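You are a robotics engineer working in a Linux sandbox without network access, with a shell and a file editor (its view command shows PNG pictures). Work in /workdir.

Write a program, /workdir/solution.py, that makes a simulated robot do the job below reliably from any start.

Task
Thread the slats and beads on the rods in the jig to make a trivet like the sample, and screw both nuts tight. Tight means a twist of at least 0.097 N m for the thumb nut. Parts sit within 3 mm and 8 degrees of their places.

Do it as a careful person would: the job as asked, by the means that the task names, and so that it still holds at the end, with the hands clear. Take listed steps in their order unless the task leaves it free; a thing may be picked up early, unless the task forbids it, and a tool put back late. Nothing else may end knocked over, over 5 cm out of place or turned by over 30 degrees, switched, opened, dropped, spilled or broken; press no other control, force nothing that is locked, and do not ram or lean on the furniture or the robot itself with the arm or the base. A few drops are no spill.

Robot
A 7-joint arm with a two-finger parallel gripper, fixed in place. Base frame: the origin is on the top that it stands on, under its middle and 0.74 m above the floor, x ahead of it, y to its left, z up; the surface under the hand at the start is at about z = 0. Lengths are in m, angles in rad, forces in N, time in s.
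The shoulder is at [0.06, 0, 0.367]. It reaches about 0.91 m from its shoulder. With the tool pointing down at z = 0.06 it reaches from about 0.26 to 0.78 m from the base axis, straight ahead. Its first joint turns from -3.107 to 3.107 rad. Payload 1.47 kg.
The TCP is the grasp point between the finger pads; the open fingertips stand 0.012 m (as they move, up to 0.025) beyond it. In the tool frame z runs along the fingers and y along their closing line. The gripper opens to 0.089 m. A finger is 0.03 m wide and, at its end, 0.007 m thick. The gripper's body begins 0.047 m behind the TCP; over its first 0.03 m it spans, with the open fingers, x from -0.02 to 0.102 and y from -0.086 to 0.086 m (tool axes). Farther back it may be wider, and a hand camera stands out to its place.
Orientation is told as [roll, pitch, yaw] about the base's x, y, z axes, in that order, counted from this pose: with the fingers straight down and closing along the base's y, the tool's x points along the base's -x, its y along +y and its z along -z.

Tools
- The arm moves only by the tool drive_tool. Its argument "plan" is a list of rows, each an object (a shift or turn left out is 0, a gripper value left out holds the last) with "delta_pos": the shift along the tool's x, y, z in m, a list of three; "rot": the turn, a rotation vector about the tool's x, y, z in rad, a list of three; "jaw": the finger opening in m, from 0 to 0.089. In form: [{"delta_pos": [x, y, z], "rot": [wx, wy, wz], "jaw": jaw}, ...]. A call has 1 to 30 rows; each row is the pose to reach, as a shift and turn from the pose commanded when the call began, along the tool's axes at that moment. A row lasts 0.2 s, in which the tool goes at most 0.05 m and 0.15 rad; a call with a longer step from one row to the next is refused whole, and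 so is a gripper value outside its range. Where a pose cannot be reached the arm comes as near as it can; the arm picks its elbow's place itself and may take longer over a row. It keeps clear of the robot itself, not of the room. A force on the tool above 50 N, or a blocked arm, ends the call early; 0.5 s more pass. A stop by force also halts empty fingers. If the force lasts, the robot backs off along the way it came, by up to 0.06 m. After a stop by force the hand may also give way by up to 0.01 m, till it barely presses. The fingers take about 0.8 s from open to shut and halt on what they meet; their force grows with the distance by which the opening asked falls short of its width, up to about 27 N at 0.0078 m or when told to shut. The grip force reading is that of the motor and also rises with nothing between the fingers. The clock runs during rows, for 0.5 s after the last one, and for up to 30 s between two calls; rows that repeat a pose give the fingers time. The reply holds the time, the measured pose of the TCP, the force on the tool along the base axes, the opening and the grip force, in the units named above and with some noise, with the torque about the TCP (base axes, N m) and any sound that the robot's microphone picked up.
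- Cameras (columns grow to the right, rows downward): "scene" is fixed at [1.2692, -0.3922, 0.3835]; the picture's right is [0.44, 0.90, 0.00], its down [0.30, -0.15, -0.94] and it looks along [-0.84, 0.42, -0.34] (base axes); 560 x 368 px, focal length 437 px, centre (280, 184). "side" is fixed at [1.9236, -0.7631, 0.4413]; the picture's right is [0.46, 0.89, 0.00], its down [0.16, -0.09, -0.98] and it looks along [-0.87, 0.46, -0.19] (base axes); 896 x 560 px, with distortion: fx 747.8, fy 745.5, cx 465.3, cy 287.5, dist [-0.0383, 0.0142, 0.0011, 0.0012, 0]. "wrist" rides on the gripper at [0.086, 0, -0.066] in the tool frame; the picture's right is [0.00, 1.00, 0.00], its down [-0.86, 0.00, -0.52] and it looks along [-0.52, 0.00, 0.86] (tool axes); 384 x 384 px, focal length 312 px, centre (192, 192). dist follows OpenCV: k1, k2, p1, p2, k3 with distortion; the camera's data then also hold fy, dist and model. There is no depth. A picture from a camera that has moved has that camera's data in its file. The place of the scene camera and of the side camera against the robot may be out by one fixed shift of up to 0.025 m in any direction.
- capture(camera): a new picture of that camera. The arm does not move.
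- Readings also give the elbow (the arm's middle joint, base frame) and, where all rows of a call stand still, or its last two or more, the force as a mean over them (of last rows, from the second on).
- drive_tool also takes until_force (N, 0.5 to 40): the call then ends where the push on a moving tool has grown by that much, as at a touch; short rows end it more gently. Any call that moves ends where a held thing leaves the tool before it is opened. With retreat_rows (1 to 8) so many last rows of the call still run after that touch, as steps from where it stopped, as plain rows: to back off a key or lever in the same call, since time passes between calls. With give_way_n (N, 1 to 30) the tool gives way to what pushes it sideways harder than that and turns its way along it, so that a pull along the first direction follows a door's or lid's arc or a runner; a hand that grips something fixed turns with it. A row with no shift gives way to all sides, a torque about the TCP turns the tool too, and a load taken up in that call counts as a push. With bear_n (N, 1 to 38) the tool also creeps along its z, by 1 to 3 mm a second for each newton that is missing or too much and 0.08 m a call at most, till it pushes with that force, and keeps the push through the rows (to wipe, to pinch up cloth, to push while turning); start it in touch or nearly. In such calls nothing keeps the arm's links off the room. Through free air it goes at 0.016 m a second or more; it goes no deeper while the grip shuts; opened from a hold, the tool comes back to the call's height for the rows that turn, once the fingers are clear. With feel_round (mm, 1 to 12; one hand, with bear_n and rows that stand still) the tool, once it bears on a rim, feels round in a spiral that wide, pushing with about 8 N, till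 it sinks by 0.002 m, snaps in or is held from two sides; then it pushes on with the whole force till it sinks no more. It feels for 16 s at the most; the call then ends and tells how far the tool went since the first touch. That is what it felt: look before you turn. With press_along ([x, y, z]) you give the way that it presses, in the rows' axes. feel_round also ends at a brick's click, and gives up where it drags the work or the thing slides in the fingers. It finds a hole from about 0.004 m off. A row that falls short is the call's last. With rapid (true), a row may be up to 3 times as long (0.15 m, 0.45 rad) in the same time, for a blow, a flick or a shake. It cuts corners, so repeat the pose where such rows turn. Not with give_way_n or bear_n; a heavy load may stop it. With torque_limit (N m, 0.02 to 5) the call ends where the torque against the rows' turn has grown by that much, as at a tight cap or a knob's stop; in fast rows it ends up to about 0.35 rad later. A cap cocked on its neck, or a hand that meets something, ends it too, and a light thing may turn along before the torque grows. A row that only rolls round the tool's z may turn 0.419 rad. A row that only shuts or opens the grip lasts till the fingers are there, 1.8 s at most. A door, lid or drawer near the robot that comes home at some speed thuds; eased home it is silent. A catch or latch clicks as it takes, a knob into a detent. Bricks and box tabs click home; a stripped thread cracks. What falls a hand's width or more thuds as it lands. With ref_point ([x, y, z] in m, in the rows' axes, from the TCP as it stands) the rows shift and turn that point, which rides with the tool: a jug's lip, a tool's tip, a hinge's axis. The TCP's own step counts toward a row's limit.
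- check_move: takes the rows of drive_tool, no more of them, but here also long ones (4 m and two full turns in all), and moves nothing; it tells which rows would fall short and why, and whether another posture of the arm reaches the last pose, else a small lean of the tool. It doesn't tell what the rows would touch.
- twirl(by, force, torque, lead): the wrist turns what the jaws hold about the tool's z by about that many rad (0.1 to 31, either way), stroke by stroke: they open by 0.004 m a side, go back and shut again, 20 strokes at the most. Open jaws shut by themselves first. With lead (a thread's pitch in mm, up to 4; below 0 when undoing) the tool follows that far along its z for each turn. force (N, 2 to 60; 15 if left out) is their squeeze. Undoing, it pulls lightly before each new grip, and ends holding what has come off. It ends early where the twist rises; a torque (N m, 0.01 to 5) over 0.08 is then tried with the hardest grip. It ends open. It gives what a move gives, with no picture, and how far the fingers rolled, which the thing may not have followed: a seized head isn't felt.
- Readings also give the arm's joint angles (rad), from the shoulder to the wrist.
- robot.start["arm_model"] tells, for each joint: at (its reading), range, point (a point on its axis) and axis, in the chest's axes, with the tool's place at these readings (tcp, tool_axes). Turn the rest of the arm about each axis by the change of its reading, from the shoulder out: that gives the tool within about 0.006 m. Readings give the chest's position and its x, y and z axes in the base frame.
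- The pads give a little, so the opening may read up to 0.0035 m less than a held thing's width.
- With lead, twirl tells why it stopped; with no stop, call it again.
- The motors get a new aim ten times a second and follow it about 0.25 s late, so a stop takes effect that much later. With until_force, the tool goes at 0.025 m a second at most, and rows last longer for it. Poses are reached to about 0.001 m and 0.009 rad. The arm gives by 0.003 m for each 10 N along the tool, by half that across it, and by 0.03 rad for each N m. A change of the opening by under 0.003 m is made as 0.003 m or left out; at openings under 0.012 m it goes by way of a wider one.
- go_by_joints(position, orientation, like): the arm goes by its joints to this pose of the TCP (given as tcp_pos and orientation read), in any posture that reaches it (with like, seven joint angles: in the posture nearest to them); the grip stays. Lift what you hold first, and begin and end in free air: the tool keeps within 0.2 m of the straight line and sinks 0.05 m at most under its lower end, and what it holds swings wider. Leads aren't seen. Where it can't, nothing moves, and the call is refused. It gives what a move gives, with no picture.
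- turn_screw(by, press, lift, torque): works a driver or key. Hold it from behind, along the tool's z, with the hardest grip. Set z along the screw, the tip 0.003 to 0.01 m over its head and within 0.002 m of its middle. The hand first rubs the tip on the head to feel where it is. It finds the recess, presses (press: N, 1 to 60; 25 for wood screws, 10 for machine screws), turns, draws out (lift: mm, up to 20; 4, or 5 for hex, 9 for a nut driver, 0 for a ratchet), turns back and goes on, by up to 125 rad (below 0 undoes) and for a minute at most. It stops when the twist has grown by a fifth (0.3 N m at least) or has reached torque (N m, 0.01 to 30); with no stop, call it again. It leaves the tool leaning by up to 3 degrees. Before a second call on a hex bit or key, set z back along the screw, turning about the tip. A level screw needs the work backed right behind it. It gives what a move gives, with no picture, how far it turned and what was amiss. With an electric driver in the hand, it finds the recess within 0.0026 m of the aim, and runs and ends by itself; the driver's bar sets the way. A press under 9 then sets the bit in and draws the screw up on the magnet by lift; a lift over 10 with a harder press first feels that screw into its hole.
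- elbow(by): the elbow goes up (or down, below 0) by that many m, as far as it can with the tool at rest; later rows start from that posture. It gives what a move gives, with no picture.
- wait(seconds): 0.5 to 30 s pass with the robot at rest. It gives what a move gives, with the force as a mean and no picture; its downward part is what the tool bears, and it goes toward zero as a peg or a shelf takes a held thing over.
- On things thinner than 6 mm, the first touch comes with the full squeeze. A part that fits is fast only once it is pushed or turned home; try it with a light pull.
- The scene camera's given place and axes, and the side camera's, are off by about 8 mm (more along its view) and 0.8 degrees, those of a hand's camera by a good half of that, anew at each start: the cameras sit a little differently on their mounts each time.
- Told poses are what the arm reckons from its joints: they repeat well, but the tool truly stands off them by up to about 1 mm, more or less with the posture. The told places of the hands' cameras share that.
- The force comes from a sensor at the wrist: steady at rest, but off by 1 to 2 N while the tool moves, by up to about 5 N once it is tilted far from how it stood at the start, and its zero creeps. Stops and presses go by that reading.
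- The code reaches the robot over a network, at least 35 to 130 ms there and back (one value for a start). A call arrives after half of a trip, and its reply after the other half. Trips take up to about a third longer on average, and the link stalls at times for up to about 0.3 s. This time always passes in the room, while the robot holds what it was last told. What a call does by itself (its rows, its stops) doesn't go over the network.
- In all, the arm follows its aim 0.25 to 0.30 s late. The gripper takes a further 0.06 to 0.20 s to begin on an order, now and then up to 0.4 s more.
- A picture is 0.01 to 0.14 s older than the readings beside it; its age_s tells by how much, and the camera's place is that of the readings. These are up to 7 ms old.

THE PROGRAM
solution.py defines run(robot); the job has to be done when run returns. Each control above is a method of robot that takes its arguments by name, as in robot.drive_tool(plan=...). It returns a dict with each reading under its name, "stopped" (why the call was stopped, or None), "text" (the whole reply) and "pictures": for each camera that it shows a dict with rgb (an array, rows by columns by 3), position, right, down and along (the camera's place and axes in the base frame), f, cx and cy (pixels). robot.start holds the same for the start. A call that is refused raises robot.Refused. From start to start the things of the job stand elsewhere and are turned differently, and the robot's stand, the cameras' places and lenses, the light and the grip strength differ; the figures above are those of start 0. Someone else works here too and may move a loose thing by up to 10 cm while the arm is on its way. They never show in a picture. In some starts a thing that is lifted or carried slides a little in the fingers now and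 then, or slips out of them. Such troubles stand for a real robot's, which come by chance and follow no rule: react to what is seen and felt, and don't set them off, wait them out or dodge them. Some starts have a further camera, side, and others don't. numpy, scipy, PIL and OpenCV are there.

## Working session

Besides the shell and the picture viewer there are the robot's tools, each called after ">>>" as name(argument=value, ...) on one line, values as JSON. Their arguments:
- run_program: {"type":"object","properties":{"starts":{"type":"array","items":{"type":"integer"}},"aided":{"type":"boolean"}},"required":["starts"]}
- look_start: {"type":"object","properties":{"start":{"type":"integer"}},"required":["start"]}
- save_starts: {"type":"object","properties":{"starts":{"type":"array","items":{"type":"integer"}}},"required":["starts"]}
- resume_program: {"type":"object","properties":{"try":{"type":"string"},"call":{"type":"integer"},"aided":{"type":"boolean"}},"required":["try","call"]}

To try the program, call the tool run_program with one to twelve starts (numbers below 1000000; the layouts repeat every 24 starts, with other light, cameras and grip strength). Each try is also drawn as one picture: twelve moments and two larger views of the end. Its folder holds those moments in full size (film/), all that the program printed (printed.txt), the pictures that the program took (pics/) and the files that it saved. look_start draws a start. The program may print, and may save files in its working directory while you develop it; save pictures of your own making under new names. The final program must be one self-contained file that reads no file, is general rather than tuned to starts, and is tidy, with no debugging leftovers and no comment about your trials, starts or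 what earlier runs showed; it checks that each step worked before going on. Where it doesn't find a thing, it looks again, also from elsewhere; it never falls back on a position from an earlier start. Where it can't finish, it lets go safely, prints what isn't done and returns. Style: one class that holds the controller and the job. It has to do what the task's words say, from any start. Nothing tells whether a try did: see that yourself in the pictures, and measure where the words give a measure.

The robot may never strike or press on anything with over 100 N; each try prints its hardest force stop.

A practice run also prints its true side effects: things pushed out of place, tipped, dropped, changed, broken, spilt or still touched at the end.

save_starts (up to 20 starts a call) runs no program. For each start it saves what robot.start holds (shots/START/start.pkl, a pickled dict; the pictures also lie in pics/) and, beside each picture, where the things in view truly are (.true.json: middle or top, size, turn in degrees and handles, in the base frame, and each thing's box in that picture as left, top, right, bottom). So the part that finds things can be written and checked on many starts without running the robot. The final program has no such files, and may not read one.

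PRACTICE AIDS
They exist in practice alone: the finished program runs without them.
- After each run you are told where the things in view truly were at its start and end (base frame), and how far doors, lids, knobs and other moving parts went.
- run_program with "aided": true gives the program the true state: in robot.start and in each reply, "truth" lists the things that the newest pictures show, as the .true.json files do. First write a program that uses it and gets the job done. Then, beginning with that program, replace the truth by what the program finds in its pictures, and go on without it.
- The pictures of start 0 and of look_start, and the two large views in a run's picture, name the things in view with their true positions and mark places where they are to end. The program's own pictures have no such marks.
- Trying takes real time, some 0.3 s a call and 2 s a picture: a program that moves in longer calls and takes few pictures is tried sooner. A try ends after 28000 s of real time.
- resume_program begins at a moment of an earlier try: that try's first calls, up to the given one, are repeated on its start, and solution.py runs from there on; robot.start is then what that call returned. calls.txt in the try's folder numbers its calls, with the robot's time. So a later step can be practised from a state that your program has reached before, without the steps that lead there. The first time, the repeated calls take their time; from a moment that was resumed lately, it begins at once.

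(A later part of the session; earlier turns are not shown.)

```bash
cd /workdir; cat src/d_survey.py
```

```text
    # ------------------------------------------------------------------ survey

    def table_bearing(self):
        """Direction of the blue table top, from the scene picture."""
        picture = self.robot.start["pictures"]["scene"]
        floor = lattice([-0.9, -0.9, 0], [0.9, 0.9, 0], 0.01)
        seen = (floor - picture["position"]) @ np.column_stack(
            [picture["right"], picture["down"], picture["along"]])
        pixels = picture["f"] * seen[:, :2] / np.maximum(seen[:, 2:], 1e-3) + [picture["cx"], picture["cy"]]
        colour = probe(cv2.GaussianBlur(picture["rgb"], (0, 0), 1.5), pixels[None])[0] + 10
        usable = (colour.sum(1) > 40) & (norm(floor) > 0.45) & (norm(floor) < 0.9)
        blue = np.log(colour[usable, 2] / colour[usable, 0])
        return bearing(floor[usable][blue > np.percentile(blue, 92) - 0.13].mean(0))

    def jig_in(self, view):
        """The jig's first slat in a view: a dark slat with plain wood along both sides."""
        wood = self.mask(view, "wood") | self.mask(view, "pale")
        flanks = np.array([[x, y, 0] for x in np.linspace(-0.085, 0.085, 12) for y in (-0.025, 0.025)])
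        beyond = flanks * [0.8, 2, 1]
        for slat in self.detect_slats(view, "dark", FIRST_SLAT_TOP):
            c = np.r_[slat.c[:2], FIRST_SLAT_TOP]
            share = [probe(wood, self.project(view, points @ slat.R.T + c)[None]).mean()
                     for points in (flanks, beyond)]
            if share[0] > 0.8 and share[1] < 0.55:
                outward = slat.R[:, 0] @ (c - SHOULDER) > 0
                return Record(kind="dark", c=c, R=slat.R @ turn(0 * UP if outward else np.pi * UP))
        return None

    def find_jig(self):
        """Look down on the table from high up till the jig is in view."""
        middle = self.table_bearing() - 0.12
        self.go(np.r_[self.p[:2], 0.42])
        for swing, radius in ((0, 0.42), (-0.4, 0.42), (0.3, 0.42), (0, 0.6), (-0.8, 0.42)):
            self.travel(turn((middle + swing) * UP) @ [radius, 0, 0.42], hand(middle + swing, CAMERA_TILT))
            self.table_colour = None
            view = self.look()
            self.jig = self.jig_in(view)
            if self.jig:
                return view
        raise RuntimeError("the jig was not found")

    def overview(self, shift=0.0):
        """Views of the whole working area, from different sides."""
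        facing = bearing(self.jig.c)
        views = []
        for x, y, z, heading, pitch in (
                (0.30, -0.17, 0.38, -0.6, 0.30), (0.36, -0.06, 0.33, -0.3, 0.05),
                (0.34, 0.10, 0.33, 0.3, 0.15),
                (0.38, 0.22, 0.40, 0.9, 0.40), (0.54, 0.20, 0.38, 1.1, 0.40),
                (0.72, 0.15, 0.34, 0.2, 0.50), (0.77, 0.00, 0.34, 0.0, 0.60),
                (0.75, -0.14, 0.34, -0.2, 0.50), (0.66, -0.06, 0.34, -0.3, 0.70),
                (0.50, -0.12, 0.34, -0.9, 0.35)):
            self.travel(turn(facing * UP) @ [x - shift, y - shift, z + shift],
                        hand(facing + heading, pitch), jaw=WIDE)
            views.append(self.look())
        return views

    def jig_views(self, poses):
        views = []
        for x, y, z, heading in poses:
            self.travel(self.jig.c * [1, 1, 0] + self.jig.R @ [x, y, z],
                        hand(bearing(self.jig.R[:, 0]) + heading))
            views.append(self.look())
        return views

    def align(self, views):
        """Take out the fixed offsets between the camera's told places and the tool's readings."""
        terms = np.array([np.c_[np.eye(3), view.R] for view in views])
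        errors = np.concatenate([view.p - view.reading for view in views])
        rows = np.vstack([*terms, np.diag([0.6, 0.6, 0.6, 0.1, 0.1, 0.1])])
        self.offsets = np.linalg.lstsq(rows, np.r_[errors, np.zeros(6)], rcond=None)[0]
        for view, term in zip(views, terms):
            view.p = view.p - term @ self.offsets

    def calibrate(self, views):
        """Find the camera's place on the hand from beads that several views show."""
        sightings = [[self.fit_across(bead, view) for bead in self.detect(view, "bead")] for view in views]
        groups = [group for group in self.gather(views, "bead", sightings) if len(group) >= 3]
        if len(groups) < 4:
            raise RuntimeError("too few beads were seen to calibrate the camera")
        pixels = [[self.project(view, bead.c) for view, bead in group] for group in groups]

        def misfit(values):
            mount, beads = values[:6], values[6:].reshape(-1, 3)
            errors = [self.project(view, c, mount) - pixel
                      for c, group, seen in zip(beads, groups, pixels)
                      for (view, _), pixel in zip(group, seen)]
            return np.concatenate(errors + [mount / 0.05, (beads[:, 2] - HEIGHT["bead"] / 2) * on_table / 0.002])

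        values = np.concatenate([self.mount] + [np.mean([bead.c for _, bead in group], 0) for group in groups])
        on_table = np.zeros(len(groups))
        for loss, scale in (("soft_l1", 1.0), ("cauchy", 0.3), ("cauchy", 0.3)):
            values = least_squares(misfit, values, loss=loss, f_scale=scale, x_scale=0.001, max_nfev=40).x
            on_table = abs(values[8::3] - HEIGHT["bead"] / 2) < 0.005
        if np.median(abs(misfit(values))) > 0.4:
            raise RuntimeError("the camera's calibration does not fit the pictures")
        self.mount = values[:6]
        for view in views:
            view.clear = self.unhidden(view)

    def fit_across(self, part, view):
        """Fit a part to one view without changing its height."""
        return self.fit(part, [view], [0.01, 0.01, 0, 0, 0, 0], (3, 2, 2))

    def measure_rod(self, guess, views):
        """Place of an upright rod from the sideways offsets of its two edges in each view."""
        offsets = np.arange(-60, 61) * 1e-4
        heights = np.linspace(0.09, ROD_TOP - 0.006, 60)
        lines = []
        for view in views:
            across = np.cross(guess - self.camera(view)[0], UP)
            across /= norm(across)
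            pixels = self.project(view, guess + heights[:, None, None] * UP + offsets[:, None] * across)
            in_sight = probe(view.clear, pixels).min(1) > 0.99
            if in_sight.sum() < 20:
                continue
            colours = probe(view.root, pixels[in_sight], cv2.INTER_CUBIC)
            change = np.minimum(norm(colours[:, 6:] - colours[:, :-6]), 0.12).mean(0)
            span = round(2 * ROD_RADIUS / 1e-4)
            both = ndimage.gaussian_filter1d(change[span:] * change[:-span], 2)
            lines.append(np.r_[across[:2], (both.argmax() - (len(both) - 1) / 2) * 1e-4])
        lines = np.array(lines)
        if len(lines) < 3:
            raise RuntimeError("a rod is not in sight")
        result = least_squares(lambda shift: lines[:, :2] @ shift - lines[:, 2], np.zeros(2),
                               loss="soft_l1", f_scale=2e-4, x_scale=1e-3)
        return guess + np.r_[result.x, 0]

    def measure_jig(self, views, close_views):
        top = np.array([*SLAT[:2], 0.002])
        self.jig = self.jig_in(views[0]) or self.jig
        slat = Record(kind="dark", c=self.jig.c - 0.001 * UP, R=self.jig.R)
        slat = self.fit(slat, views, [0.01, 0.01, 0.003, 0, 0, 0.1], size=top)
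        guesses = [slat.c * [1, 1, 0] + side * ROD_OFFSET * slat.R[:, 0] for side in (-1, 1)]
        rods = [self.measure_rod(guess, close_views) for guess in guesses]
        if slat.match < 0.4 or max(norm(np.subtract(rods, guesses))) > 0.0025:
            raise RuntimeError("the rods were not found on the jig")
        self.rods = rods
        self.jig = Record(kind="dark", c=np.mean(rods, 0), R=turn(bearing(rods[1] - rods[0]) * UP))

    def find_sample(self, views):
        """Place the sample by its top slat."""
        slats = [self.fit(slat, views, [0.01, 0.01, 0.003, 0, 0, 0.1])
                 for view in views for slat in self.detect_slats(view, "pale", SAMPLE_TOP)]
        slats = [slat for slat in slats if slat.match > 0.5 and abs(slat.c[2] + 0.004 - SAMPLE_TOP) < 0.008]
        if slats:
            self.sample = max(slats, key=lambda slat: slat.support)
            self.sample.c[2] = 0

    def towers(self, step=1.0):
        """Sets of points that fill the sample's boxes, the stack, and the parts on top of that."""
        boxes = [[[*(-SLAT[:2] / 2), JIG[2]], [*(SLAT[:2] / 2), self.deck]]]
        for x, height in zip((-ROD_OFFSET, ROD_OFFSET), self.stack):
            boxes.append([[x - 0.007, -0.007, self.deck], [x + 0.007, 0.007, height]])
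        return [lattice(*box, step) @ tower.R.T + tower.c
                for tower, own in ((self.sample, SAMPLE_BOXES), (self.jig, boxes)) for box in own]

    def sightings(self, view, kind):
        parts = self.detect(view, kind)
        if not parts:
            return []
        hidden = np.any([self.covers(view, tower, np.array([part.c for part in parts]))
                         for tower in [*self.towers(), lattice(PLATE[0] * [1, 1, 0], PLATE[1], 1.0)]], 0)
        return [part for part, out in zip(parts, hidden) if not out]

    @staticmethod
    def overlap(part, other):
        """Whether a part's middle lies in the place that another takes up."""
        offset = (part.c - other.c) * [1, 1, 0]
        if other.kind in PROFILE:
            return norm(offset) < 0.011
        along = offset @ other.R[:, 0]
        return abs(along) < SLAT[0] / 2 + 0.003 and norm(offset - along * other.R[:, 0]) < 0.012

    def list_parts(self, views):
        """List the loose parts that the views agree on; return the sightings left in doubt."""
        self.loose, doubtful = [], []
        for kinds in (("pale", "dark"), ("nut",), ("bead",)):
            groups = [group for kind in kinds
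                      for group in self.gather(views, kind, [self.sightings(view, kind) for view in views])]
            for group in sorted(groups, key=len, reverse=True):
                part = Record(kind=group[0][1].kind, c=np.mean([seen.c for _, seen in group], 0),
                              R=group[0][1].R, views=[view for view, _ in group])
                if self.wanted[part.kind] == 0 or any(self.overlap(part, other) for other in self.loose):
                    continue
                if part.kind not in PROFILE:
                    part.views = [view for view in views if probe(view.clear, self.project(view, part.c)[None, None])]
                if len(part.views) > 1:
                    turning = 0 if part.kind in PROFILE else 0.1
                    part = self.fit(part, part.views, [0.01, 0.01, 0.01, 0, turning, turning])
                    if part.match > 0.3 and 0 < part.c[2] < 0.04:
                        part = self.attitude(part, part.views)
                    if part.match > 0.6 and 0.003 < part.c[2] < 0.036:
                        self.loose.append(part)
                        continue
                doubtful.append(self.fit_across(group[0][1], group[0][0]))
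        return sorted((part for part in doubtful if part.match > 0.4), key=lambda part: -part.match)

    def short_of(self, kind):
        return sum(part.kind == kind for part in self.loose) < self.wanted[kind]

    def view_of(self, place, heading, pitches, height):
        """A view of a place from a camera at this height, with the first pitch that works."""
        points = self.obstacles()
        for pitch in pitches:
            R = hand(heading, pitch)
            sight = R @ CAMERA_AXES[:, 2]
            p = place + sight * (height - place[2]) / sight[2] - R @ CAMERA_PLACE
            if norm((p - SHOULDER)[:2]) > 0.22 and self.best_pose([Record(p=p, R=R, gap=WIDE, cost=0)], points):
                return [self.look()] if self.travel(p, R) else []
        return []

    def list_strays(self):
        """List the beads and nuts that have come to rest on the stack's top slat."""
        middle = self.jig.c + self.deck * UP
        views = [view for side in (-1.5, 1.5, -0.7)
                 for view in self.view_of(middle, bearing(self.jig.R[:, 0]) + side, (-0.2, 0.1), 0.33)]
        places = [middle + x * self.jig.R[:, 0] + 0.007 * UP
                  for x in np.arange(-12, 13) * 0.006 if abs(abs(x) - ROD_OFFSET) > 0.008]
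        for kind in filter(self.short_of, PROFILE):
            fits = [self.fit(Record(kind=kind, c=c, R=np.eye(3), views=views), views,
                             [0.003, 0.003, 0.001, 0, 0, 0], (8, 5, 3, 2)) for c in places]
            for fit in sorted(fits, key=lambda fit: -fit.match)[:3]:
                part = self.attitude(fit, views)
                if (part.match > 0.6 and min(norm((self.rods - part.c)[:, :2])) > 0.006
                        and abs(self.surface(part)[:, 2].min() - self.deck) < 0.001):
                    self.loose.append(part)
                    break

    def take_stock(self, views):
        """List the loose parts, looking again where some are missing, and map the scenery."""
        doubtful = self.list_parts(views)
        self.map_scenery(views)
        for part in [part for part in doubtful if self.short_of(part.kind)][:8]:
            if self.short_of(part.kind) and not any(self.overlap(part, other) for other in self.loose):
                for swing in (-0.5, 0.5):
                    heading = bearing(part.c - SHOULDER) + swing
                    views = views + self.view_of(part.c, heading, (0.25, 0.5, 0.75, 0), 0.38)
                self.list_parts(views)
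        if any(self.short_of(kind) for kind in self.wanted):
            views = views + self.overview(0.03)
            self.list_parts(views)
        if any(map(self.short_of, PROFILE)):
            self.list_strays()
        self.map_scenery(views)

    def search(self):
        """Look the table over anew, after something was not where it should be."""
        self.searches += 1
        if self.searches > 14:
            raise RuntimeError("too many steps have gone wrong")
        self.take_stock(self.overview())

    def share(self, views, masks, points):
        """For each point: the share of the views that show it in their mask, and their number."""
        hits, counts = np.zeros(len(points)), np.zeros(len(points))
        for view, mask in zip(views, masks):
            column, row = self.project(view, points).round().clip(0, len(mask) - 1).astype(int).T
            counts += view.clear[row, column]
            hits += (view.clear & mask)[row, column]
        return hits / np.maximum(counts, 1), counts

    def map_scenery(self, views):
        """Points on what stands about, and the bare places of the table."""
        level = lattice(self.jig.c - [0.55, 0.55, 0], self.jig.c + [0.55, 0.55, 0], 0.003)
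        side = round(len(level) ** 0.5)
        bare, counts = self.share(views, [self.mask(view, "table") for view in views], level)
        self.free_table = level[(bare > 0.7) & (counts >= 2)]

        wood, _ = self.share(views, [view.warm > 0.55 for view in views], level + BOARD_TOP * UP)
        flat = level[wood > 0.6] + BOARD_TOP * UP
        for part in self.loose:
            if part.c[2] < 0.0135:
                axes = turn(bearing(part.R[:, 0]) * UP)
                reach = [0.012, 0.012] if part.kind in PROFILE else SLAT[:2] / 2 + 0.005
                flat = flat[(abs((flat - part.c) @ axes)[:, :2] > reach).any(1)]

        across = self.jig.R[:, 1] * np.sign((self.sample.c - self.jig.c) @ self.jig.R[:, 1])
        base = (abs((level - self.sample.c) @ self.sample.R) < SAMPLE_BOXES[0, 1] + 0.02).all(1)
        covered = (bare < 0.1) & (counts >= 2) & ~base & ((level - self.jig.c) @ across > 0.15)
        wide = ndimage.binary_opening(covered.reshape(side, side), np.ones((9, 9)))
        rim = level[(wide & ~ndimage.binary_erosion(wide)).ravel()][::3]
        clutter = np.vstack([rim + height * UP for height in np.arange(1, 12) * 0.01])

        edge = np.percentile((self.free_table - self.jig.c) @ across, 99.8)
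        wall = lattice([-0.6, 0, 0], [0.5, 0, 0.6], 0.02) @ self.jig.R.T + self.jig.c + max(edge, 0.4) * across
        block = lattice(JIG * [-0.5, -0.5, 1], JIG * [0.5, 0.5, 1], 0.004) @ self.jig.R.T + self.jig.c
        column = lattice([0.01, -0.05, 0.1], [0.11, 0.05, 0.4], 0.015)
        self.scenery = np.vstack([flat, clutter, wall, block, lattice(*PLATE, 0.01), column])

    def survey(self):
        """Calibrate the camera, measure the jig, and map the parts and the scenery."""
        views = [self.find_jig()] + self.overview()
        wood = [view.hue[cv2.erode((view.warm > 0.55).astype(np.uint8), np.ones((15, 15))) > 0] for view in views]
        self.wood_hue = np.median(np.concatenate(wood))
        views += self.jig_views([(0, -0.03, 0.27, -1.7), (0, 0.03, 0.27, 1.7)])
        close_views = self.jig_views([(-0.01, 0.055, 0.25, 0), (-0.10, 0.055, 0.25, 0),
                                      (-0.10, -0.055, 0.25, 0), (-0.01, -0.055, 0.25, 0)])
        self.align(views + close_views)
        self.calibrate(views + close_views)
        self.measure_jig(views, close_views + views[-2:])
        self.find_sample(views)
        if not self.sample:
            views += self.overview(0.04)
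            self.find_sample(views)
        if not self.sample:
            raise RuntimeError("the sample was not found")
        self.take_stock(views + close_views)
```

```bash
cd /workdir; cat src/e_plan.py src/f_handle.py
```

```text
    # ------------------------------------------------------------------ planning

    def obstacles(self, without=None):
        """Points on everything that the hand must not touch."""
        parts = [self.surface(part) for part in self.loose if part is not without]
        rods = [lattice(rod + FIRST_SLAT_TOP * UP, rod + ROD_TOP * UP, 0.004) for rod in self.rods]
        return np.vstack([self.scenery, *parts, *rods, *self.towers(0.008)])

    def corners(self, gap):
        """Corners of the boxes round the fingers and the hand, in tool axes."""
        boxes = np.vstack([self.finger_boxes(gap), HAND_BOXES])
        return boxes[:, list(product((0, 1), repeat=3)), [0, 1, 2]].reshape(-1, 3)

    def clearance(self, places, R, gap, points):
        """Least distance from the hand to the points, at one or more places of the tool."""
        boxes = np.vstack([self.finger_boxes(gap), HAND_BOXES])
        middles, halves = boxes.mean(1), np.diff(boxes, axis=1)[:, 0] / 2
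        halves[4:] += 0.003
        local, least = points @ R, 0.02
        for place in np.atleast_2d(places) @ R:
            near = local[(abs(local - (place + [0.025, 0, -0.135])) < [0.1, 0.1, 0.18]).all(1)] - place
            if len(near):
                outside = abs(near[:, None] - middles) - halves
                least = min(least, (norm(np.maximum(outside, 0)) + np.minimum(outside.max(-1), 0)).min())
            if least < -0.002:
                break
        return least

    def arm_clear(self, p, R, points):
        """Whether the arm can take a pose with its wrist and forearm clear of the points."""
        joints = self.posture(p, R)
        if joints is None:
            return False
        _, _, axes, links = self.forward(joints)
        forearm = np.vstack([np.linspace(links[5], links[3], 8)[:4] + side * axes[5] for side in (-0.04, 0.04)])
        distances = norm(points[points[:, 2] > 0.04][:, None] - forearm)
        return min(distances.min(), forearm[:, 2].min()) > 0.058

    def passes(self, p, R, points):
        """Whether the arm, the hand and its load all have room to spare at a pose."""
        load = self.surface(self.placed(self.held, p, R))
        near = points[((points > load.min(0) - 0.015) & (points < load.max(0) + 0.015)).all(1)]
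        return ((norm(near[:, None] - load) > 0.015).all() and self.clearance(p, R, self.gap, points) > 0.01
                and self.arm_clear(p, R, points))

    def best_pose(self, options, points):
        """The option of least cost that can be reached, tight clearance counted as a cost."""
        best = None
        for option in sorted(options, key=lambda option: option.cost):
            p, R = option.p, option.R
            if best and option.cost >= best.cost:
                break
            if not self.within_reach(p, R) or any(
                    norm(p - place) < 0.06 and norm(R[:, 2] - axes[:, 2]) < 0.1 for place, axes in self.barred):
                continue
            for exit_way in [UP] + [-R[:, 2]] * int(-0.99 < R[2, 2] < -0.7):
                bend, top = self.way_out(p, R, exit_way)
                way = np.vstack([np.linspace(p, bend, 6), np.linspace(bend, top, 8)[1:],
                                 p + getattr(option, "pull", 0)])
                if not self.within_reach(way, R):
                    continue
                room = self.clearance(way, R, option.gap, points)
                if option.gap > 0.032:
                    room = min(room, self.clearance(p, R, 0.03, points))
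                cost = option.cost + 20 * max(0, 1 - room / 0.005) ** 2
                if (room > -0.001 and (not best or cost < best.cost)
                        and all(self.arm_clear(place, R, points) for place in (p, way[3], bend, top))):
                    best = Record(**{**vars(option), "cost": cost, "room": room, "exit_way": exit_way})
        return best

    def round_grips(self, part):
        """Ways to grip a bead or a nut by its sides, in the fingers' middle or near an edge."""
        azimuth, bottom = bearing(part.c - SHOULDER), self.surface(part)[:, 2].min()
        tips = bottom + (0.0065 if bottom > 0.006 else 0.0035) - 0.001 * (not part.upright)
        headings = azimuth + np.arange(-10, 11) * np.pi / 12
        if not part.upright:
            lengthwise = bearing(part.R[:, 2]) + np.array([0, -0.2, 0.2, np.pi, np.pi - 0.2, np.pi + 0.2])
            headings = np.r_[lengthwise, headings[::2]]
        for heading, pitch, spare in product(headings, np.arange(-4, 5) * 0.175, (0.014, 0.007)):
            R, gap = hand(heading, pitch), WIDTH[part.kind] + spare
            lowest = (self.corners(gap) @ R.T)[:, 2].min()
            for x, extra in product((0, -0.0095, 0.0095), (0, 0.004 if part.upright else 0.002)):
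                p = part.c - R @ [x, 0, TIP]
                p[2] = tips + extra - 0.001 * (pitch != 0) - lowest
                shallow = max(0, (p + R @ [x, 0, TIP])[2] - tips)
                cost = (1.5 * (spare < 0.01) + 1000 * shallow + 3 * (pitch != 0) + 6 * abs(pitch)
                        + 0.5 * abs(wrap(heading - azimuth)))
                if part.upright:
                    cost += 2 * (x != 0)
                else:
                    aligned = R[:2, 0] @ part.R[:2, 2] / norm(R[:2, 0])
                    cost += min(100 * (1 - abs(aligned)), 15) + 8 * (x >= 0) + 8 * (part.kind == "nut" and aligned < 0)
                if shallow < 0.0045:
                    yield Record(p=p, R=R, gap=gap, cost=cost, square=pitch == 0, part=part)

    def slat_grips(self, part):
        """Ways to grip a slat across; one on its side is taken near its top edge."""
        azimuth, frame = bearing(part.c - SHOULDER), self.face_up(part.R)
        section = lattice(SLAT * [0, -0.5, -0.5], SLAT * [0, 0.5, 0.5], 1.0) @ part.R.T
        top_edges = section[np.argsort(section @ frame[:, 2])[2:]]
        bites = {0.0115: 0, 0.0085: 1, 0.0055: 4, 0.0035: 9} if part.upright else {0.0055: 0, 0.008: 3, 0.0035: 9}
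        for flip, pitch, roll in product((0, np.pi), np.arange(-5, 6) * 0.12, np.arange(-6, 7) * 0.08):
            R = frame @ hand(flip, pitch, roll)
            turning = abs(wrap(bearing(R[:, 0]) - azimuth))
            if turning > 2.8 or self.stretch(part.c - 0.07 * turn(azimuth * UP)[:, 0], R) > REACH[1]:
                continue
            for spare in (0.014, 0.008, 0.005):
                gap = np.ptp(section @ R[:, 1]) + spare
                lowest = (self.corners(gap) @ R.T)[:, 2].min()
                for along, bite in product((0, -0.018, 0.018, -0.04, 0.04, -0.06, 0.06), bites):
                    square = pitch == 0 and roll == 0 and abs(along) < 0.02
                    x = -0.01 * np.clip(pitch / 0.35, -1, 1)
                    p = part.c + along * frame[:, 0] - R @ [x, 0, TIP - bite - (top_edges @ R[:, 2]).max()]
                    if p[2] + lowest > 0.0012:
                        cost = (bites[bite] + 300 * (0.014 - spare) + 60 * abs(along) + 3 * (not square)
                                + 5 * abs(pitch) + 15 * abs(roll) + 0.5 * turning)
                        yield Record(p=p, R=R, gap=gap, cost=cost, square=square, part=part)

    def askew_grips(self, part):
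        """Ways to grip a far slat askew by its nearer end, so that the jaws swing it round."""
        azimuth, body = bearing(part.c - SHOULDER), lattice(-SLAT / 2, SLAT / 2, 0.004) @ part.R.T + part.c
        for length, swivel, along in product((part.R[:, 0], -part.R[:, 0]), np.linspace(0.2, 0.8, 5), (0.055, 0.04)):
            off = wrap(bearing(length) - azimuth)
            if not 0.7 < abs(off) < 1.8:
                continue
            pivot, spin = part.c - along * length, turn(-np.sign(off) * swivel * UP)
            swung = Record(**{**vars(part), "c": pivot + spin @ (along * length), "R": spin @ part.R})
            for pitch, roll, depth in product((0.45, 0.6, 0.72), (0, 0.1, 0.2), (0.005, 0.002, -0.001, -0.0035)):
                R = hand(bearing(spin @ length), pitch, -np.sign(off) * roll)
                p = pivot - depth * UP - R @ [-0.015, 0, TIP]
                x, y, z = ((body - p) @ R).T
                between = y[(abs(x) < 0.018) & (z < TIP + 0.002)]
                p, gap = p + R[:, 1] * (between.min() + between.max()) / 2, np.ptp(between) + 0.01
                if p[2] + (self.corners(gap) @ R.T)[:, 2].min() > 0.0012:
                    cost = 12 + 12 * swivel + 10 * roll + 3 * pitch + 60 * along + 1000 * (0.005 - depth)
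                    yield Record(p=p, R=R, gap=gap, cost=cost, square=False, part=swung)

    def drags(self, part, points):
        """Ways to draw a part into the open with the shut fingertips pressed on its top."""
        azimuth, body = bearing(part.c - SHOULDER), self.surface(part)
        walls = KDTree(points[(points[:, 2] > body[:, 2].min() + 0.004) & (points[:, 2] < 0.06), :2])
        spots = [part.c]
        if part.kind not in PROFILE:
            spots = lattice([-0.06, -0.004, 0], [0.06, 0.004, 0], 0.06) @ self.face_up(part.R).T + part.c
            spots = [*spots, part.c]
        leans = [(0, 0), *product((-0.7, -0.35, 0.35, 0.7), [0]), *product([0], (-0.7, -0.35, 0.35, 0.7))]
        for pull in 0.04 * CIRCLE[::2]:
            rooms = [walls.query((body + share * pull)[:, :2])[0].min() for share in np.linspace(0, 1, 9)]
            on_table = norm((self.free_table - part.c - 1.7 * pull)[:, :2]).min() < 0.015
            if not on_table or min(rooms) < min(rooms[0], 0.003) - 0.001:
                continue
            for spot, swing, (pitch, roll) in product(spots, np.arange(12) * np.pi / 6, leans):
                R = hand(bearing(part.R[:, 0]) + swing, pitch, roll)
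                edge = [-0.015 * np.sign(pitch), 0.007 * np.sign(roll), TIP]
                turning = abs(wrap(bearing(R[:, 0]) - azimuth))
                cost = (400 * max(0, 0.025 - rooms[-1]) + 50 * abs(norm(part.c + pull - SHOULDER) - 0.5)
                        + 3 * abs(pitch + roll) + 0.5 * turning + 20 * norm(spot - part.c))
                if turning < 2.7:
                    yield Record(p=spot + HEIGHT[part.kind] / 2 * UP - R @ edge, R=R, gap=0, cost=cost, pull=pull)

    def grip_for(self, part):
        """The best grip on a part, or a drag where there is none or where grips keep failing."""
        points, grip = self.obstacles(part), None
        if self.failures_at(part) % 3 < 2:
            grips = self.round_grips(part) if part.kind in PROFILE else [
                *self.slat_grips(part), *self.askew_grips(part)]
            grip = self.best_pose(grips, points)
        return grip or self.best_pose(self.drags(part, points), points)

    def failures_at(self, part):
        return sum(norm(part.c - place) < 0.02 for place in self.failures)

    def clear_spots(self, lean):
        """Ways to set the held part on bare table; lean is the tool's axes at heading zero."""
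        apron = lattice([-0.13, -0.065, 0], [0.13, 0.065, 0], 0.003)
        taken = np.vstack([self.surface(part) for part in self.loose]
                          + [apron @ tower.R.T + tower.c for tower in (self.jig, self.sample)])
        cells = np.round(self.free_table[:, :2] / 0.004).astype(int) + 300
        free = np.zeros((600, 600), bool)
        free[tuple(cells.T)] = True
        free[tuple((np.round(taken[:, :2] / 0.004).astype(int) + 300).T)] = False
        room = ndimage.distance_transform_edt(free) * 0.004
        for spot, swing in product(lattice([0, -0.7, 0], [0.7, 0.7, 0], 0.02), np.arange(-4, 5) * np.pi / 6):
            if not 0.3 < norm(spot - SHOULDER) < 0.62:
                continue
            R = turn((bearing(spot - SHOULDER) + swing) * UP) @ lean
            body = self.surface(self.held) @ R.T
            p = spot - [*(R @ self.held.c)[:2], body[:, 2].min()]
            margin = room[tuple((np.round((p + body)[:, :2] / 0.004).astype(int) + 300).T)].min()
            if margin > 0.012 and self.stretch(p + 0.15 * UP, R) > 0.23 and self.stretch(p + CRUISE * UP, R) < 0.62:
                cost = 3 * norm(spot[:2] - self.p[:2]) + 0.5 * abs(swing) + 150 * max(0, 0.04 - margin)
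                yield Record(p=p, R=R, gap=0.034, cost=cost)

    # ------------------------------------------------------------------ handling

    def holding(self):
        """Whether the part is still between the fingers."""
        if self.held and self.gap < WIDTH[self.held.kind] - 0.005:
            self.held = None
        return self.held is not None

    @staticmethod
    def placed(part, p, R):
        """A part given in tool axes, in the base frame."""
        return Record(**{**vars(part), "c": p + R @ part.c, "R": R @ part.R})

    @staticmethod
    def taken(part, p, R):
        """A part given in the base frame, in tool axes."""
        return Record(**{**vars(part), "c": (part.c - p) @ R, "R": R.T @ part.R})

    def close_views(self, grip):
        """Views from both sides of the hovering hand's place, and last from that place."""
        (p, R), points, views = self.aim, self.obstacles(), []
        for side in (-1, 1):
            for shift in (0.04, 0.02):
                beside = p + side * shift * R[:, 1] + 0.025 * grip.exit_way
                if self.within_reach(beside, R) and self.clearance(beside, R, grip.gap, points) > 0.008:
                    self.go(beside)
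                    views.append(self.look())
                    break
        self.go(p)
        return views + [self.look()]

    def measure(self, part, views):
        """Bring a part's record up to date from close views. False if it is not there."""
        freedom = [0.01, 0.01, 0.01, *[0 if part.kind in PROFILE else 0.1] * 3]
        starts = (part, self.attitude(part, part.views + views), self.fit(part, views, freedom, (12, 9, 6, 4)))
        seen = max((self.attitude(self.fit(start, views, freedom), views) for start in starts),
                   key=lambda seen: seen.match)
        found = seen.match > 0.55 and norm(seen.c - part.c) < 0.02
        if found:
            vars(part).update(vars(seen))
        return found

    def inspect(self, part):
        """Hover over a part and measure it. Returns the grip for it, or None if it is gone."""
        for attempt in range(3):
            grip = self.grip_for(part)
            if not grip:
                return None
            hover = grip.p + 0.045 * grip.exit_way
            if attempt and norm(self.p - hover) < 0.012 and norm(turn_vector(self.R.T @ grip.R)) < 0.2:
                self.exit_way = grip.exit_way
                return grip if self.go(hover, grip.R, jaw=grip.gap) else None
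            if not self.travel(hover, grip.R, grip.exit_way, grip.gap):
                return None
            if attempt < 2 and not self.measure(part, self.close_views(grip)):
                return None
        return grip

    def drag(self, grip):
        """Press the fingertips on the part below them and draw it aside."""
        if not self.go(self.aim[0] - 0.026 * grip.exit_way, until_force=2, step=0.002):
            self.go(self.aim[0] + grip.pull, bear_n=4, press_along=(-UP @ self.R).tolist(), step=0.003)
            self.aim, self.exit_way = (self.p, self.R), UP

    def pick(self, part):
        """Take a part from where it lies. False if that did not work."""
        grip = self.inspect(part)
        if not grip:
            return False
        self.settle(grip.p + 0.02 * grip.exit_way, grip.R, 0.0007, until_force=6)
        if grip.gap == 0:
            self.drag(grip)
            return False
        down = self.go(self.aim[0] - 0.02 * grip.exit_way, until_force=6, step=0.004)
        if not down and norm(self.p - grip.p) > 0.003:
            return False
        self.set_jaw(0)
        if not -0.003 < self.gap - WIDTH[part.kind] < 0.007:
            self.set_jaw(grip.gap)
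            return False
        self.loose = [other for other in self.loose if other is not part]
        self.held = self.taken(grip.part, self.p, self.R)
        self.held.c[1] = 0
        self.held.square = grip.square and self.gap < WIDTH[part.kind] + 0.0013
        if part.kind not in PROFILE:
            length = self.held.R[:, 0] * [1, 0, not self.held.square]
            flat = turn([0, -np.arctan(length[2] / length[0]), 0])
            self.held.R = max(flat @ QUARTER_TURNS, key=lambda R: (R * self.held.R).sum())
        return True

    def lean_for_setting_down(self):
        """Tool axes, at heading zero, for setting the held part down, and if it then tips upright."""
        part = self.held
        if part.kind in PROFILE:
            aligned = abs(part.R[0, 2]) if part.kind == "bead" else part.R[0, 2]
            if not part.upright and part.c[0] < -0.005 and aligned > 0.95:
                return hand(0, np.pi / 3), True
            return turn(-bearing(self.R[:, 0]) * UP) @ self.R, False
        if not part.upright and part.square:
            return hand(0, 0, 0.9), True
        return hand(0, np.arctan(part.R[2, 0] / part.R[0, 0])), False

    def put_down(self):
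        """Set the held part on a bare spot, standing it up if it was taken for that."""
        lean, tips_over = self.lean_for_setting_down()
        for _ in range(4):
            spot = self.best_pose(self.clear_spots(lean), self.obstacles())
            arrived = spot and self.carry(spot.p + 0.03 * spot.exit_way, spot.R, spot.exit_way)
            if not self.holding():
                return
            if arrived:
                break
        else:
            raise RuntimeError("no bare spot to set a part on could be reached")
        self.go(spot.p - 0.006 * UP, until_force=3, step=0.002)
        part = self.placed(self.held, self.p, self.R)
        self.let_go(0.0045)
        self.go(self.aim[0] - 0.02 * self.R[:, 2] + 0.002 * UP, step=0.002)
        if not tips_over:
            part.views = []
            self.loose.append(self.rested(part, part.R, (0,)))

    def let_go(self, spare=0.012):
        self.set_jaw(self.gap + spare)
        self.held = None

    def fetch(self, kind):
        """Get a part of this kind into the fingers, upright and gripped squarely."""
        for _ in range(12):
            parts = [part for part in self.loose if part.kind == kind]
            if parts:
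                part = min(parts, key=lambda part: self.from_stack(part.c) + self.failures_at(part))
                if not self.pick(part):
                    self.failures.append(part.c)
                elif self.held.upright and self.held.square:
                    return
                else:
                    self.put_down()
                    if not self.short_of(kind):
                        continue
            self.search()
        raise RuntimeError(f"no {kind} part could be picked up")

    def from_stack(self, place):
        """Distance of a place from the line of the stack."""
        x, y, _ = abs((place - self.jig.c) @ self.jig.R)
        return np.hypot(max(0, x - SLAT[0] / 2), y)

    def make_room(self):
        """Move the nuts away from where the stack will stand in the hand's way."""
        for _ in range(4):
            close = [part for part in self.loose if part.kind == "nut" and self.from_stack(part.c) < 0.07]
            if not close:
                return
            picked = self.pick(close[0])
            if picked:
                self.put_down()
            if not picked or self.short_of("nut"):
                self.search()
```

```bash
cd /workdir; cat src/g_build.py src/z_run.py; cat dev/mk.sh dev/rec.py dev/summ.py dev/e7.py dev/e9.py
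```

```text
    # ------------------------------------------------------------------ building

    def check_held(self):
        """Measure the part in the fingers from a picture; False if it does not show there."""
        view = self.look()
        part = self.placed(self.held, view.p, view.R)
        if part.kind in PROFILE:
            part.R = view.R * [1, -1, -1]
            best = self.fit(part, [view], [0.01, 0.001, 0, 0, 0, 0], (10, 6, 3, 2, 2))
        else:
            best = self.fit(part, [view], [0.01, 0.0005, 0.001, 0, 0, 0.005], holes=True)
            for x, pitch in product((0, -0.004, 0.004, -0.008, 0.008), (0, -0.06, 0.06, -0.12, 0.12)):
                if best.match > 0.62:
                    break
                slid = Record(**{**vars(part), "c": part.c + x * part.R[:, 0], "R": part.R @ turn([0, pitch, 0])})
                slid = self.fit(slid, [view], [0.01, 0.0005, 0.003, 0, 0.1, 0.005], holes=True)
                best = slid if slid.support > 1.1 * best.support else best
        shows = best.match > (0.6 if part.kind in PROFILE else 0.5)
        if shows:
            self.held = self.taken(best, view.p, view.R)
            self.held.c[1] = 0
        return shows

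    def over_rods(self, place):
        """The tool's pose that holds the part just on the rods' tips."""
        R = hand(bearing(self.jig.R[:, 0]))
        if self.held.kind not in PROFILE:
            length = self.held.R[:, 0] * np.sign(self.held.R[0, 0])
            R = R @ turn([0, np.arcsin(length[2]), 0])
        return place + (ROD_TOP + HEIGHT[self.held.kind] / 2) * UP - R @ self.held.c, R

    def feel_for_hole(self):
        """Rub the held part round on the rod's tip. True if it sinks on to the rod."""
        height = self.p[2]
        self.read(self.robot.drive_tool(plan=[{}] * 2, bear_n=4, feel_round=2))
        self.aim = (self.p, self.R)
        return self.holding() and self.p[2] < height - 0.0025

    def start_on_rods(self, place, depth):
        """Bring the held part over its place and lower it by depth past the rods' tips."""
        p, R = self.over_rods(place)
        aside = np.copysign(0.1, (self.p - place) @ self.jig.R[:, 1]) * self.jig.R[:, 1]
        if not self.carry(p + 0.02 * UP + aside, R):
            return False
        for x, y in ((0, 0), (0, 0), (2, 0), (-2, 0), (0, 2), (0, -2), (3.5, 0), (-3.5, 0)):
            if not (self.holding() and self.check_held()):
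                return False
            p, R = self.over_rods(place + self.jig.R @ [x, y, 0] / 1000)
            self.go(p + 0.015 * UP, R)
            self.settle(p + 0.006 * UP, R, until_force=4)
            if self.go(self.aim[0] - (0.006 + depth) * UP, until_force=4, step=0.002):
                return self.holding()
            felt = self.p[2] - ROD_TOP - HEIGHT[self.held.kind] / 2
            if self.held.kind == "nut" and self.holding() and self.feel_for_hole():
                return True
            if self.holding() and self.held.kind in PROFILE and abs(felt - self.held.c[2]) < 0.012:
                self.held.c[2] = felt
            self.go(self.aim[0] + 0.03 * UP)
        return False

    def thread(self, place, seat):
        """Thread the held part, carry it down as far as the hand can follow, and let it go."""
        if not self.start_on_rods(place, 0.005):
            return
        p, R = self.aim
        points = np.vstack([lattice(rod + seat * UP, rod + ROD_TOP * UP, 0.004) for rod in self.rods])
        lowest = seat + 0.0015 + HEIGHT[self.held.kind] / 2 - (R @ self.held.c)[2]
        while p[2] > lowest and self.clearance(p - 0.001 * UP, R, self.gap, points) > 0.002:
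            p = p - 0.001 * UP
        self.go(p, until_force=6, step=0.005)
        self.let_go()

    def seen_seated(self, kind, place, seat):
        """Look from the side whether a threaded part lies on its seat."""
        part = Record(kind=kind, c=place + (seat + HEIGHT[kind] / 2) * UP, R=self.jig.R)
        for side in (-1.5, -0.9):
            for view in self.view_of(part.c, bearing(self.jig.R[:, 0]) + side, (-0.3, 0), 0.29):
                if kind in PROFILE:
                    seen = self.fit(part, [view], [0.001, 0.001, 0.001, 0, 0, 0], (3, 2, 2))
                else:
                    seen = self.fit(part, [view], [0.001, 0.0003, 0.003, 0.02, 0.03, 0.003])
                if seen.match > 0.66 and abs(self.surface(seen)[:, 2].max() - seat - HEIGHT[kind]) < 0.003:
                    return True
        return False

    def felt_seated(self, kind, place, seat):
        """Feel from the side for a threaded part on its seat: press a slat home, pinch a bead."""
        R = hand(bearing(self.jig.R[:, 0]) - np.pi / 2, -0.72)
        on_seat = place + seat * UP - R @ [0.015, 0, TIP]
        if not self.travel(on_seat + (ROD_TOP + 0.015 - seat) * UP, R, jaw=0.024):
            raise RuntimeError("the stack could not be reached")
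        self.go(on_seat + 0.003 * UP, until_force=8, step=0.005)
        above_top = self.p[2] - on_seat[2] - HEIGHT[kind]
        if above_top > 0.004:
            raise RuntimeError("a part is jammed on the rods")
        if kind != "bead":
            return above_top > -0.004
        self.set_jaw(0)
        width = self.gap
        self.set_jaw(0.024)
        return width > WIDTH["bead"] - 0.004

    def count_in(self, kind, rods):
        """Note that a part now sits on the rods with these numbers."""
        self.wanted[kind] -= 1
        for k in rods:
            self.stack[k] += HEIGHT[kind]
        if kind not in PROFILE:
            self.deck = max(self.stack)

    def add(self, kind, rods):
        """Add one part to the stack, on the rods with these numbers."""
        place, seat = np.mean([self.rods[k] for k in rods], 0), max(self.stack[k] for k in rods)
        for _ in range(6):
            self.fetch(kind)
            self.thread(place, seat)
            if self.holding():
                self.put_down()
            elif self.from_stack(self.p) < 0.02 and (self.seen_seated(kind, place, seat)
                                                     or self.felt_seated(kind, place, seat)):
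                self.count_in(kind, rods)
                return
            self.search()
        raise RuntimeError(f"a {kind} part could not be threaded")

    def nut_height(self, rod, guess):
        """Open the fingers round a nut on its rod and measure its height; None if it is gone."""
        self.set_jaw(0.024)
        self.go(rod + (guess + NUT_GRIP) * UP, hand(bearing(rod - SHOULDER)))
        view = self.look()
        fits = [self.fit(Record(kind="nut", c=rod + (guess + shift) * UP, R=np.eye(3)), [view],
                         [0.0002, 0.0002, 0.01, 0, 0, 0], (6, 3, 2, 2)) for shift in (0, -0.003)]
        nut = max(fits, key=lambda fit: fit.match)
        return nut.c[2] if nut.match > 0.45 else None

    def grip_nut(self, rod, height, wound):
        """Grip a nut on its rod, with the wrist wound back by an angle."""
        self.settle(rod + (height + NUT_GRIP) * UP, hand(bearing(rod - SHOULDER) + wound), 0.0007)
        self.set_jaw(0)
        if abs(self.gap - WIDTH["nut"]) > 0.003:
            raise RuntimeError("the nut on the rod could not be gripped")

    def tighten(self, rod, height):
        """Turn a seated nut on in small steps till it is well past tight. Returns the twist."""
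        self.set_jaw(0.024)
        self.go(self.aim[0], hand(bearing(rod - SHOULDER)))
        idle = np.mean([self.robot.wait(seconds=0.5)["ft_torque"][2] for _ in range(4)])
        self.grip_nut(rod, height, 1.5)
        last = twist = 0
        for step in range(120):
            now = self.read(self.robot.drive_tool(plan=[{"rot": [0, 0, 0.025]}] * 2))["ft_torque"][2] - idle
            twist, last = max(twist, min(now, last)), now
            if twist > 1.5 * TIGHT or (step > 40 and twist < 0.04):
                break
        self.aim = (self.p, self.R)
        self.set_jaw(0.024)
        return twist

    def screw(self, rod):
        """Set the held nut on a rod and turn it tight. False if it did not get on the rod."""
        if not self.start_on_rods(rod, 0.0035) and (self.holding() or self.from_stack(self.p) > 0.005):
            return False
        self.held = None
        height, seat = ROD_TOP + HEIGHT["nut"] / 2 - 0.004, self.deck + HEIGHT["nut"] / 2
        for _ in range(18):
            height = self.nut_height(rod, height)
            if height is None:
                return False
            self.grip_nut(rod, height, STROKE / 2)
            p, R = self.aim
            sink = THREAD_PITCH * STROKE / (2 * np.pi) + 0.001 * (height > seat + 0.004)
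            free = self.drive([(p - share * sink * UP, R @ turn(share * STROKE * UP)) for share in (0.5, 1)],
                              torque_limit=0.06)
            if not free and height < seat + 0.002 and self.tighten(rod, height) > 1.15 * TIGHT:
                return True
        raise RuntimeError("a nut would not turn tight")

    def fasten(self, k):
        """Fetch a nut and screw it tight on the rod with this number."""
        for _ in range(5):
            self.fetch("nut")
            if self.screw(self.rods[k]):
                self.count_in("nut", [k])
                return
            if self.holding():
                self.put_down()
            self.search()
        raise RuntimeError("a nut could not be set on its rod")

    def build(self):
        self.survey()
        self.make_room()
        for colour in ORDER:
            self.add("bead", [0])
            self.add("bead", [1])
            self.add(colour, [0, 1])
        self.fasten(0)
        self.fasten(1)

    def withdraw(self):
        """Set down what the hand holds and take the hand clear of the work."""
        if self.holding():
            try:
                self.put_down()
            except RuntimeError:
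                self.go(self.aim[0] * [1, 1, 0], until_force=3, step=0.005)
                self.let_go()
        elif self.gap < 0.02:
            self.set_jaw(0.024)
        self.rise()

    def work(self):
        """Do the whole job, or say what is left of it."""
        try:
            self.build()
            print("The trivet is built and both nuts are tight.")
        except (RuntimeError, self.robot.Refused) as problem:
            left = ", ".join(f"{count} x {kind}" for kind, count in self.wanted.items() if count)
            print(f"Not finished: {problem}. Still to be fitted: {left}.")
        self.withdraw()


def run(robot):
    TrivetMaker(robot).work()
#!/bin/bash
# build solution.py from src (+ optional experiment file)
cd /workdir
if [ -n "$1" ]; then cat src/[a-y]_*.py dev/rec.py $1 > solution.py; else cat src/*.py > solution.py; fi
python3 -m py_compile solution.py


import pickle as _pickle, time as _time
class _Rec:
    """dev only: records every call"""
    def __init__(s, robot):
        s._r = robot; s.start = robot.start; s.Refused = robot.Refused
        s.log = [('start', {}, s._pack(robot.start))]
    def _pack(s, o):
        o = dict(o); o['pictures'] = {k: {**v, 'rgb': cv2.imencode('.png', v['rgb'])[1]} for k, v in o.get('pictures', {}).items() if k != 'side'}
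        return o
    def __getattr__(s, name):
        def f(**kw):
            try: o = getattr(s._r, name)(**kw)
            except s.Refused as e: note('    REFUSED', name, str(e)[:200]); s.log.append(('refused', kw, {'pictures': {}})); raise
            for l in o['text'].split('\n'):
                if l.split(':')[0] not in _STD and 'as much as was asked' not in l and 'torque grew' not in l: note('    #%d TEXT' % len(s.log), l[:160])
            s.log.append((name, kw, s._pack(o))); return o
        return f
    def save(s): _pickle.dump(s.log, open('rec.pkl', 'wb'))
_STD = {'taken','stops so far','clock','tcp_pos','orientation','ft_force','mean force','ft_torque','finger_gap','grip_force','joint angles','elbow','chest position','chest axes',"joints allow a turn about the tool's z of",'truth'}
_notes = []
def note(*a):
    with np.printoptions(precision=2, suppress=True, linewidth=200): _notes.append(' '.join(str(x) for x in a))
def _fmt(x):
    if isinstance(x, Record):
        if hasattr(x, 'kind'):
            t = np.degrees(np.arccos(min(1, abs(x.R[2, 2]))))
            return '%s%s y%.0f t%.0f m%.2f h%.2f v%d' % (x.kind, (x.c * 1000).round(1), np.degrees(bearing(x.R[:, 0] if x.kind not in PROFILE else x.R[:, 2])), t, getattr(x, 'match', -1), getattr(x, 'holes', -1), len(getattr(x, 'views', [])))
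        if hasattr(x, 'cost'):
            return 'pose%s tilt %.0f gap %.0f cost %.1f room %.1f sq %s' % ((x.p * 1000).round(0), np.degrees(np.arccos(-x.R[2, 2] * 0.999999)), x.gap * 1000, x.cost, x.room * 1000, getattr(x, 'square', None))
    if isinstance(x, np.ndarray) and x.size < 4: return str((x * 1000).round(1))
    if isinstance(x, (list, np.ndarray)) and len(x) > 2: return '[%d]' % len(x)
    if isinstance(x, float): return '%.4f' % x
    return str(x)[:40]
def _trace(m, r):
    depth = [0]
    def wrapm(name, extra=None):
        f = getattr(m, name, None)
        if f is None: return
        def g(*a, **k):
            depth[0] += 1; t = _time.process_time()
            try: o = f(*a, **k)
            finally: depth[0] -= 1
            with np.printoptions(suppress=True):
                note(' ' * depth[0] + '#%d %s(%s) -> %s' % (len(r.log) - 1, name, ', '.join(_fmt(x) for x in a), _fmt(o)), extra() if extra else '', '[%.0fs]' % (_time.process_time() - t) if _time.process_time() - t > 8 else '')
            return o
        setattr(m, name, g)
    for n in ('drag', 'list_strays', 'put_down', 'seen_seated', 'screw', 'add', 'start_on_rods', 'grip_for', 'felt_seated', 'nut_height'): wrapm(n)
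    def true_near():
        T = next((l[2]['truth'] for l in r.log[::-1] if l[2].get('truth')), [])
        T = [t for t in T if norm(np.array(t['centre']) - m.p) < 0.13]
        if not T: return ''
        t = min(T, key=lambda t: norm((np.array(t['centre']) - m.p)[:2]))
        return 'TRUE %s %s y%.0f t%.0f' % (t['name'], (np.array(t['centre']) * 1000).round(), t['yaw'], t['tilt'])
    wrapm('measure', true_near)
    wrapm('feel_for_hole', lambda: '%s %s' % (_fmt(m.p), m.reply['text'].split('\n')[-1][:150]))
    def twists():
        o = []
        for n, k, rep in r.log[-2::-1]:
            if n != 'drive_tool' or k['plan'][0].get('rot') != [0, 0, 0.025]: break
            o.insert(0, '%.2f' % rep['ft_torque'][2])
        return ' '.join(o) + ' grip %s F %s' % (r.log[-2][2]['grip_force'], r.log[-2][2]['ft_force'])
    wrapm('tighten', twists)
    wrapm('pick', lambda: 'gap %.1f held %s' % (m.gap * 1000, _fmt(m.held)))
    wrapm('check_held', lambda: _fmt(m.held))
    wrapm('measure_jig', lambda: 'mount %s rods %s %s' % ((m.mount * 1000).round(1), _fmt(m.rods[0]), _fmt(m.rods[1])))
    wrapm('take_stock', lambda: ''.join('\n      ' + _fmt(p) for p in m.loose))
    sw = m.swing
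    def swing(p, R):
        n = len(r.log); o = sw(p, R)
        if not o or abs(m.joints[2]) > 0.6: note('    #%d swing' % (len(r.log) - 1), o, r.log[-1][0], p * 1000, m.joints, str(m.reply['stopped'])[:90])
        return o
    m.swing = swing
    ca = m.carry
    def carry(*a):
        o = ca(*a)
        if not o or abs(m.joints[2]) > 0.4: note('    #%d carry' % (len(r.log) - 1), o, a[0] * 1000, m.joints)
        return o
    m.carry = carry
    d = m.drive
    def drive(*a, **k):
        o = d(*a, **k)
        if not o: note('    #%d drive stopped at' % (len(r.log) - 1), m.p * 1000, 'aim', a[0][-1][0] * 1000, 'F', m.force, str(m.reply['stopped'])[:90])
        return o
    m.drive = drive
def _run(robot, body):
    r = _Rec(robot); m = TrivetMaker(r); m.rec = r; _trace(m, r)
    try: body(m)
    except Exception:
        import traceback; note(traceback.format_exc()); print('EXC', traceback.format_exc().splitlines()[-1])
    finally:
        r.save(); open('notes.txt', 'w').write('\n'.join(_notes) + '\n')
"""print only what is unusual in the notes of runs"""
import sys,re,glob,os
for pat in sys.argv[1:]:
  for d in sorted(glob.glob('/workdir/runs/'+pat)):
    if not os.path.exists(d+'/notes.txt'): print('==',d,'no notes'); continue
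    L=open(d+'/notes.txt').read().split('\n')
    print('==',os.path.basename(d),open(d+'/printed.txt').read().strip()[-200:],'| refused',sum('REFUSED' in l for l in L),'stock',sum('take_stock' in l for l in L),'putdown',sum('put_down' in l for l in L),'calls',re.findall(r'#(\d+)',' '.join(L))[-1])
    L=[l for l in L if 'stops so far' not in l]; seen={}
    for i,l in enumerate(L):
        s=l.strip()
        nxt=' '.join(L[i+1:i+2])
        if 'drive stopped' in s and ('put_down' in nxt or 'tighten' in nxt or 'torque grew' in s or 'felt_seated' in nxt): continue
        if 'INJECT' in s or 'drag(' in s or 'list_strays' in s or 'TEXT' in s or 'drive stopped' in s or '-> False' in s or 'swing False' in s or 'Error' in s or 'felt_seated' in s or 'feel_for' in s or ('grip_for' in s and '-> None' in s) or ('nut_height' in s and '-> None' in s): 
            s=re.sub(r'stopped in row (\d+): the force on the tool changed.*',r'guard row \1',s); key=re.sub(r'\d{1,2}\.\d*|#\d+|\bv\d+|y-?\d+|t\d+','',s)[:40]; seen[key]=seen.get(key,0)+1
            if 'start_on_rods' in s and re.search('INJECT|left the tool|carry False',' '.join(L[i-3:i])): continue
            if (seen[key]<=2 or 'INJECT' in s) and not (re.search(r'pick\(.*False',s) and ('-> False' in L[i-1] or '-> None' in L[i-1])): print('  ',re.sub(r' +',' ',s)[:150])
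        elif 'tighten' in s: print('   tighten',re.search(r'-> (\S+)',s)[1],s[s.index('grip'):][:10])
def run(robot): _run(robot, lambda m: m.work())
def body(m):
    rng = np.random.default_rng(int(m.robot.start['pictures']['wrist']['rgb'].sum()))
    drive, pick, plan, count = m.drive, m.pick, [None], [0]
    def slip():
        note('    #%d INJECT' % (len(m.rec.log) - 1), plan[0], m.held.kind, m.p * 1000); plan[0] = None
        m.set_jaw(m.gap + 0.008); m.robot.wait(seconds=0.5); m.set_jaw(0); m.reply['stopped'] = 'injected'; m.aim = (m.p, m.R)
        return False
    def pick2(part):
        o = pick(part); plan[0] = None
        if o and count[0] < 5:
            late = m.deck > 0.13 and part.kind in PROFILE
            if rng.random() < (0.45 if late else 0.2):
                count[0] += 1
                plan[0] = str(rng.choice(['deck', 'tip', 'lateral'], p=[.5, .25, .25]) if late else rng.choice(['carry', 'aside', 'lateral', 'tip'], p=[.2, .3, .35, .15]))
        return o
    def drive2(way, **k):
        if m.held and plan[0]:
            to_rods = m.from_stack(way[-1][0]) < 0.005 and len(way) == 1
            if plan[0] in ('carry', 'aside') and len(way) > 3:
                drive(way[:rng.integers(1, len(way)) if plan[0] == 'carry' else len(way)], **k); return slip()
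            if to_rods and plan[0] == 'lateral':
                t = 1 - rng.random() ** 2 * 0.6; drive([(m.p + t * (way[0][0] - m.p), way[0][1])]); return slip()
            if to_rods and plan[0] == 'tip' and k:
                drive(way, **k); return slip()
            if to_rods and plan[0] == 'deck':
                q = m.jig.c + rng.choice([-0.025, -0.01, 0.02, 0.068]) * m.jig.R[:, 0]; R = way[0][1]
                drive([(np.r_[q[:2], way[0][0][2]], R)]); drive([(q + (m.deck + 0.028) * UP, R)], until_force=3); slip(); m.go(m.p + 0.0 * UP); return False
        return drive(way, **k)
    m.drive, m.pick = drive2, pick2
    m.work()
def run(robot): _run(robot, body)
```

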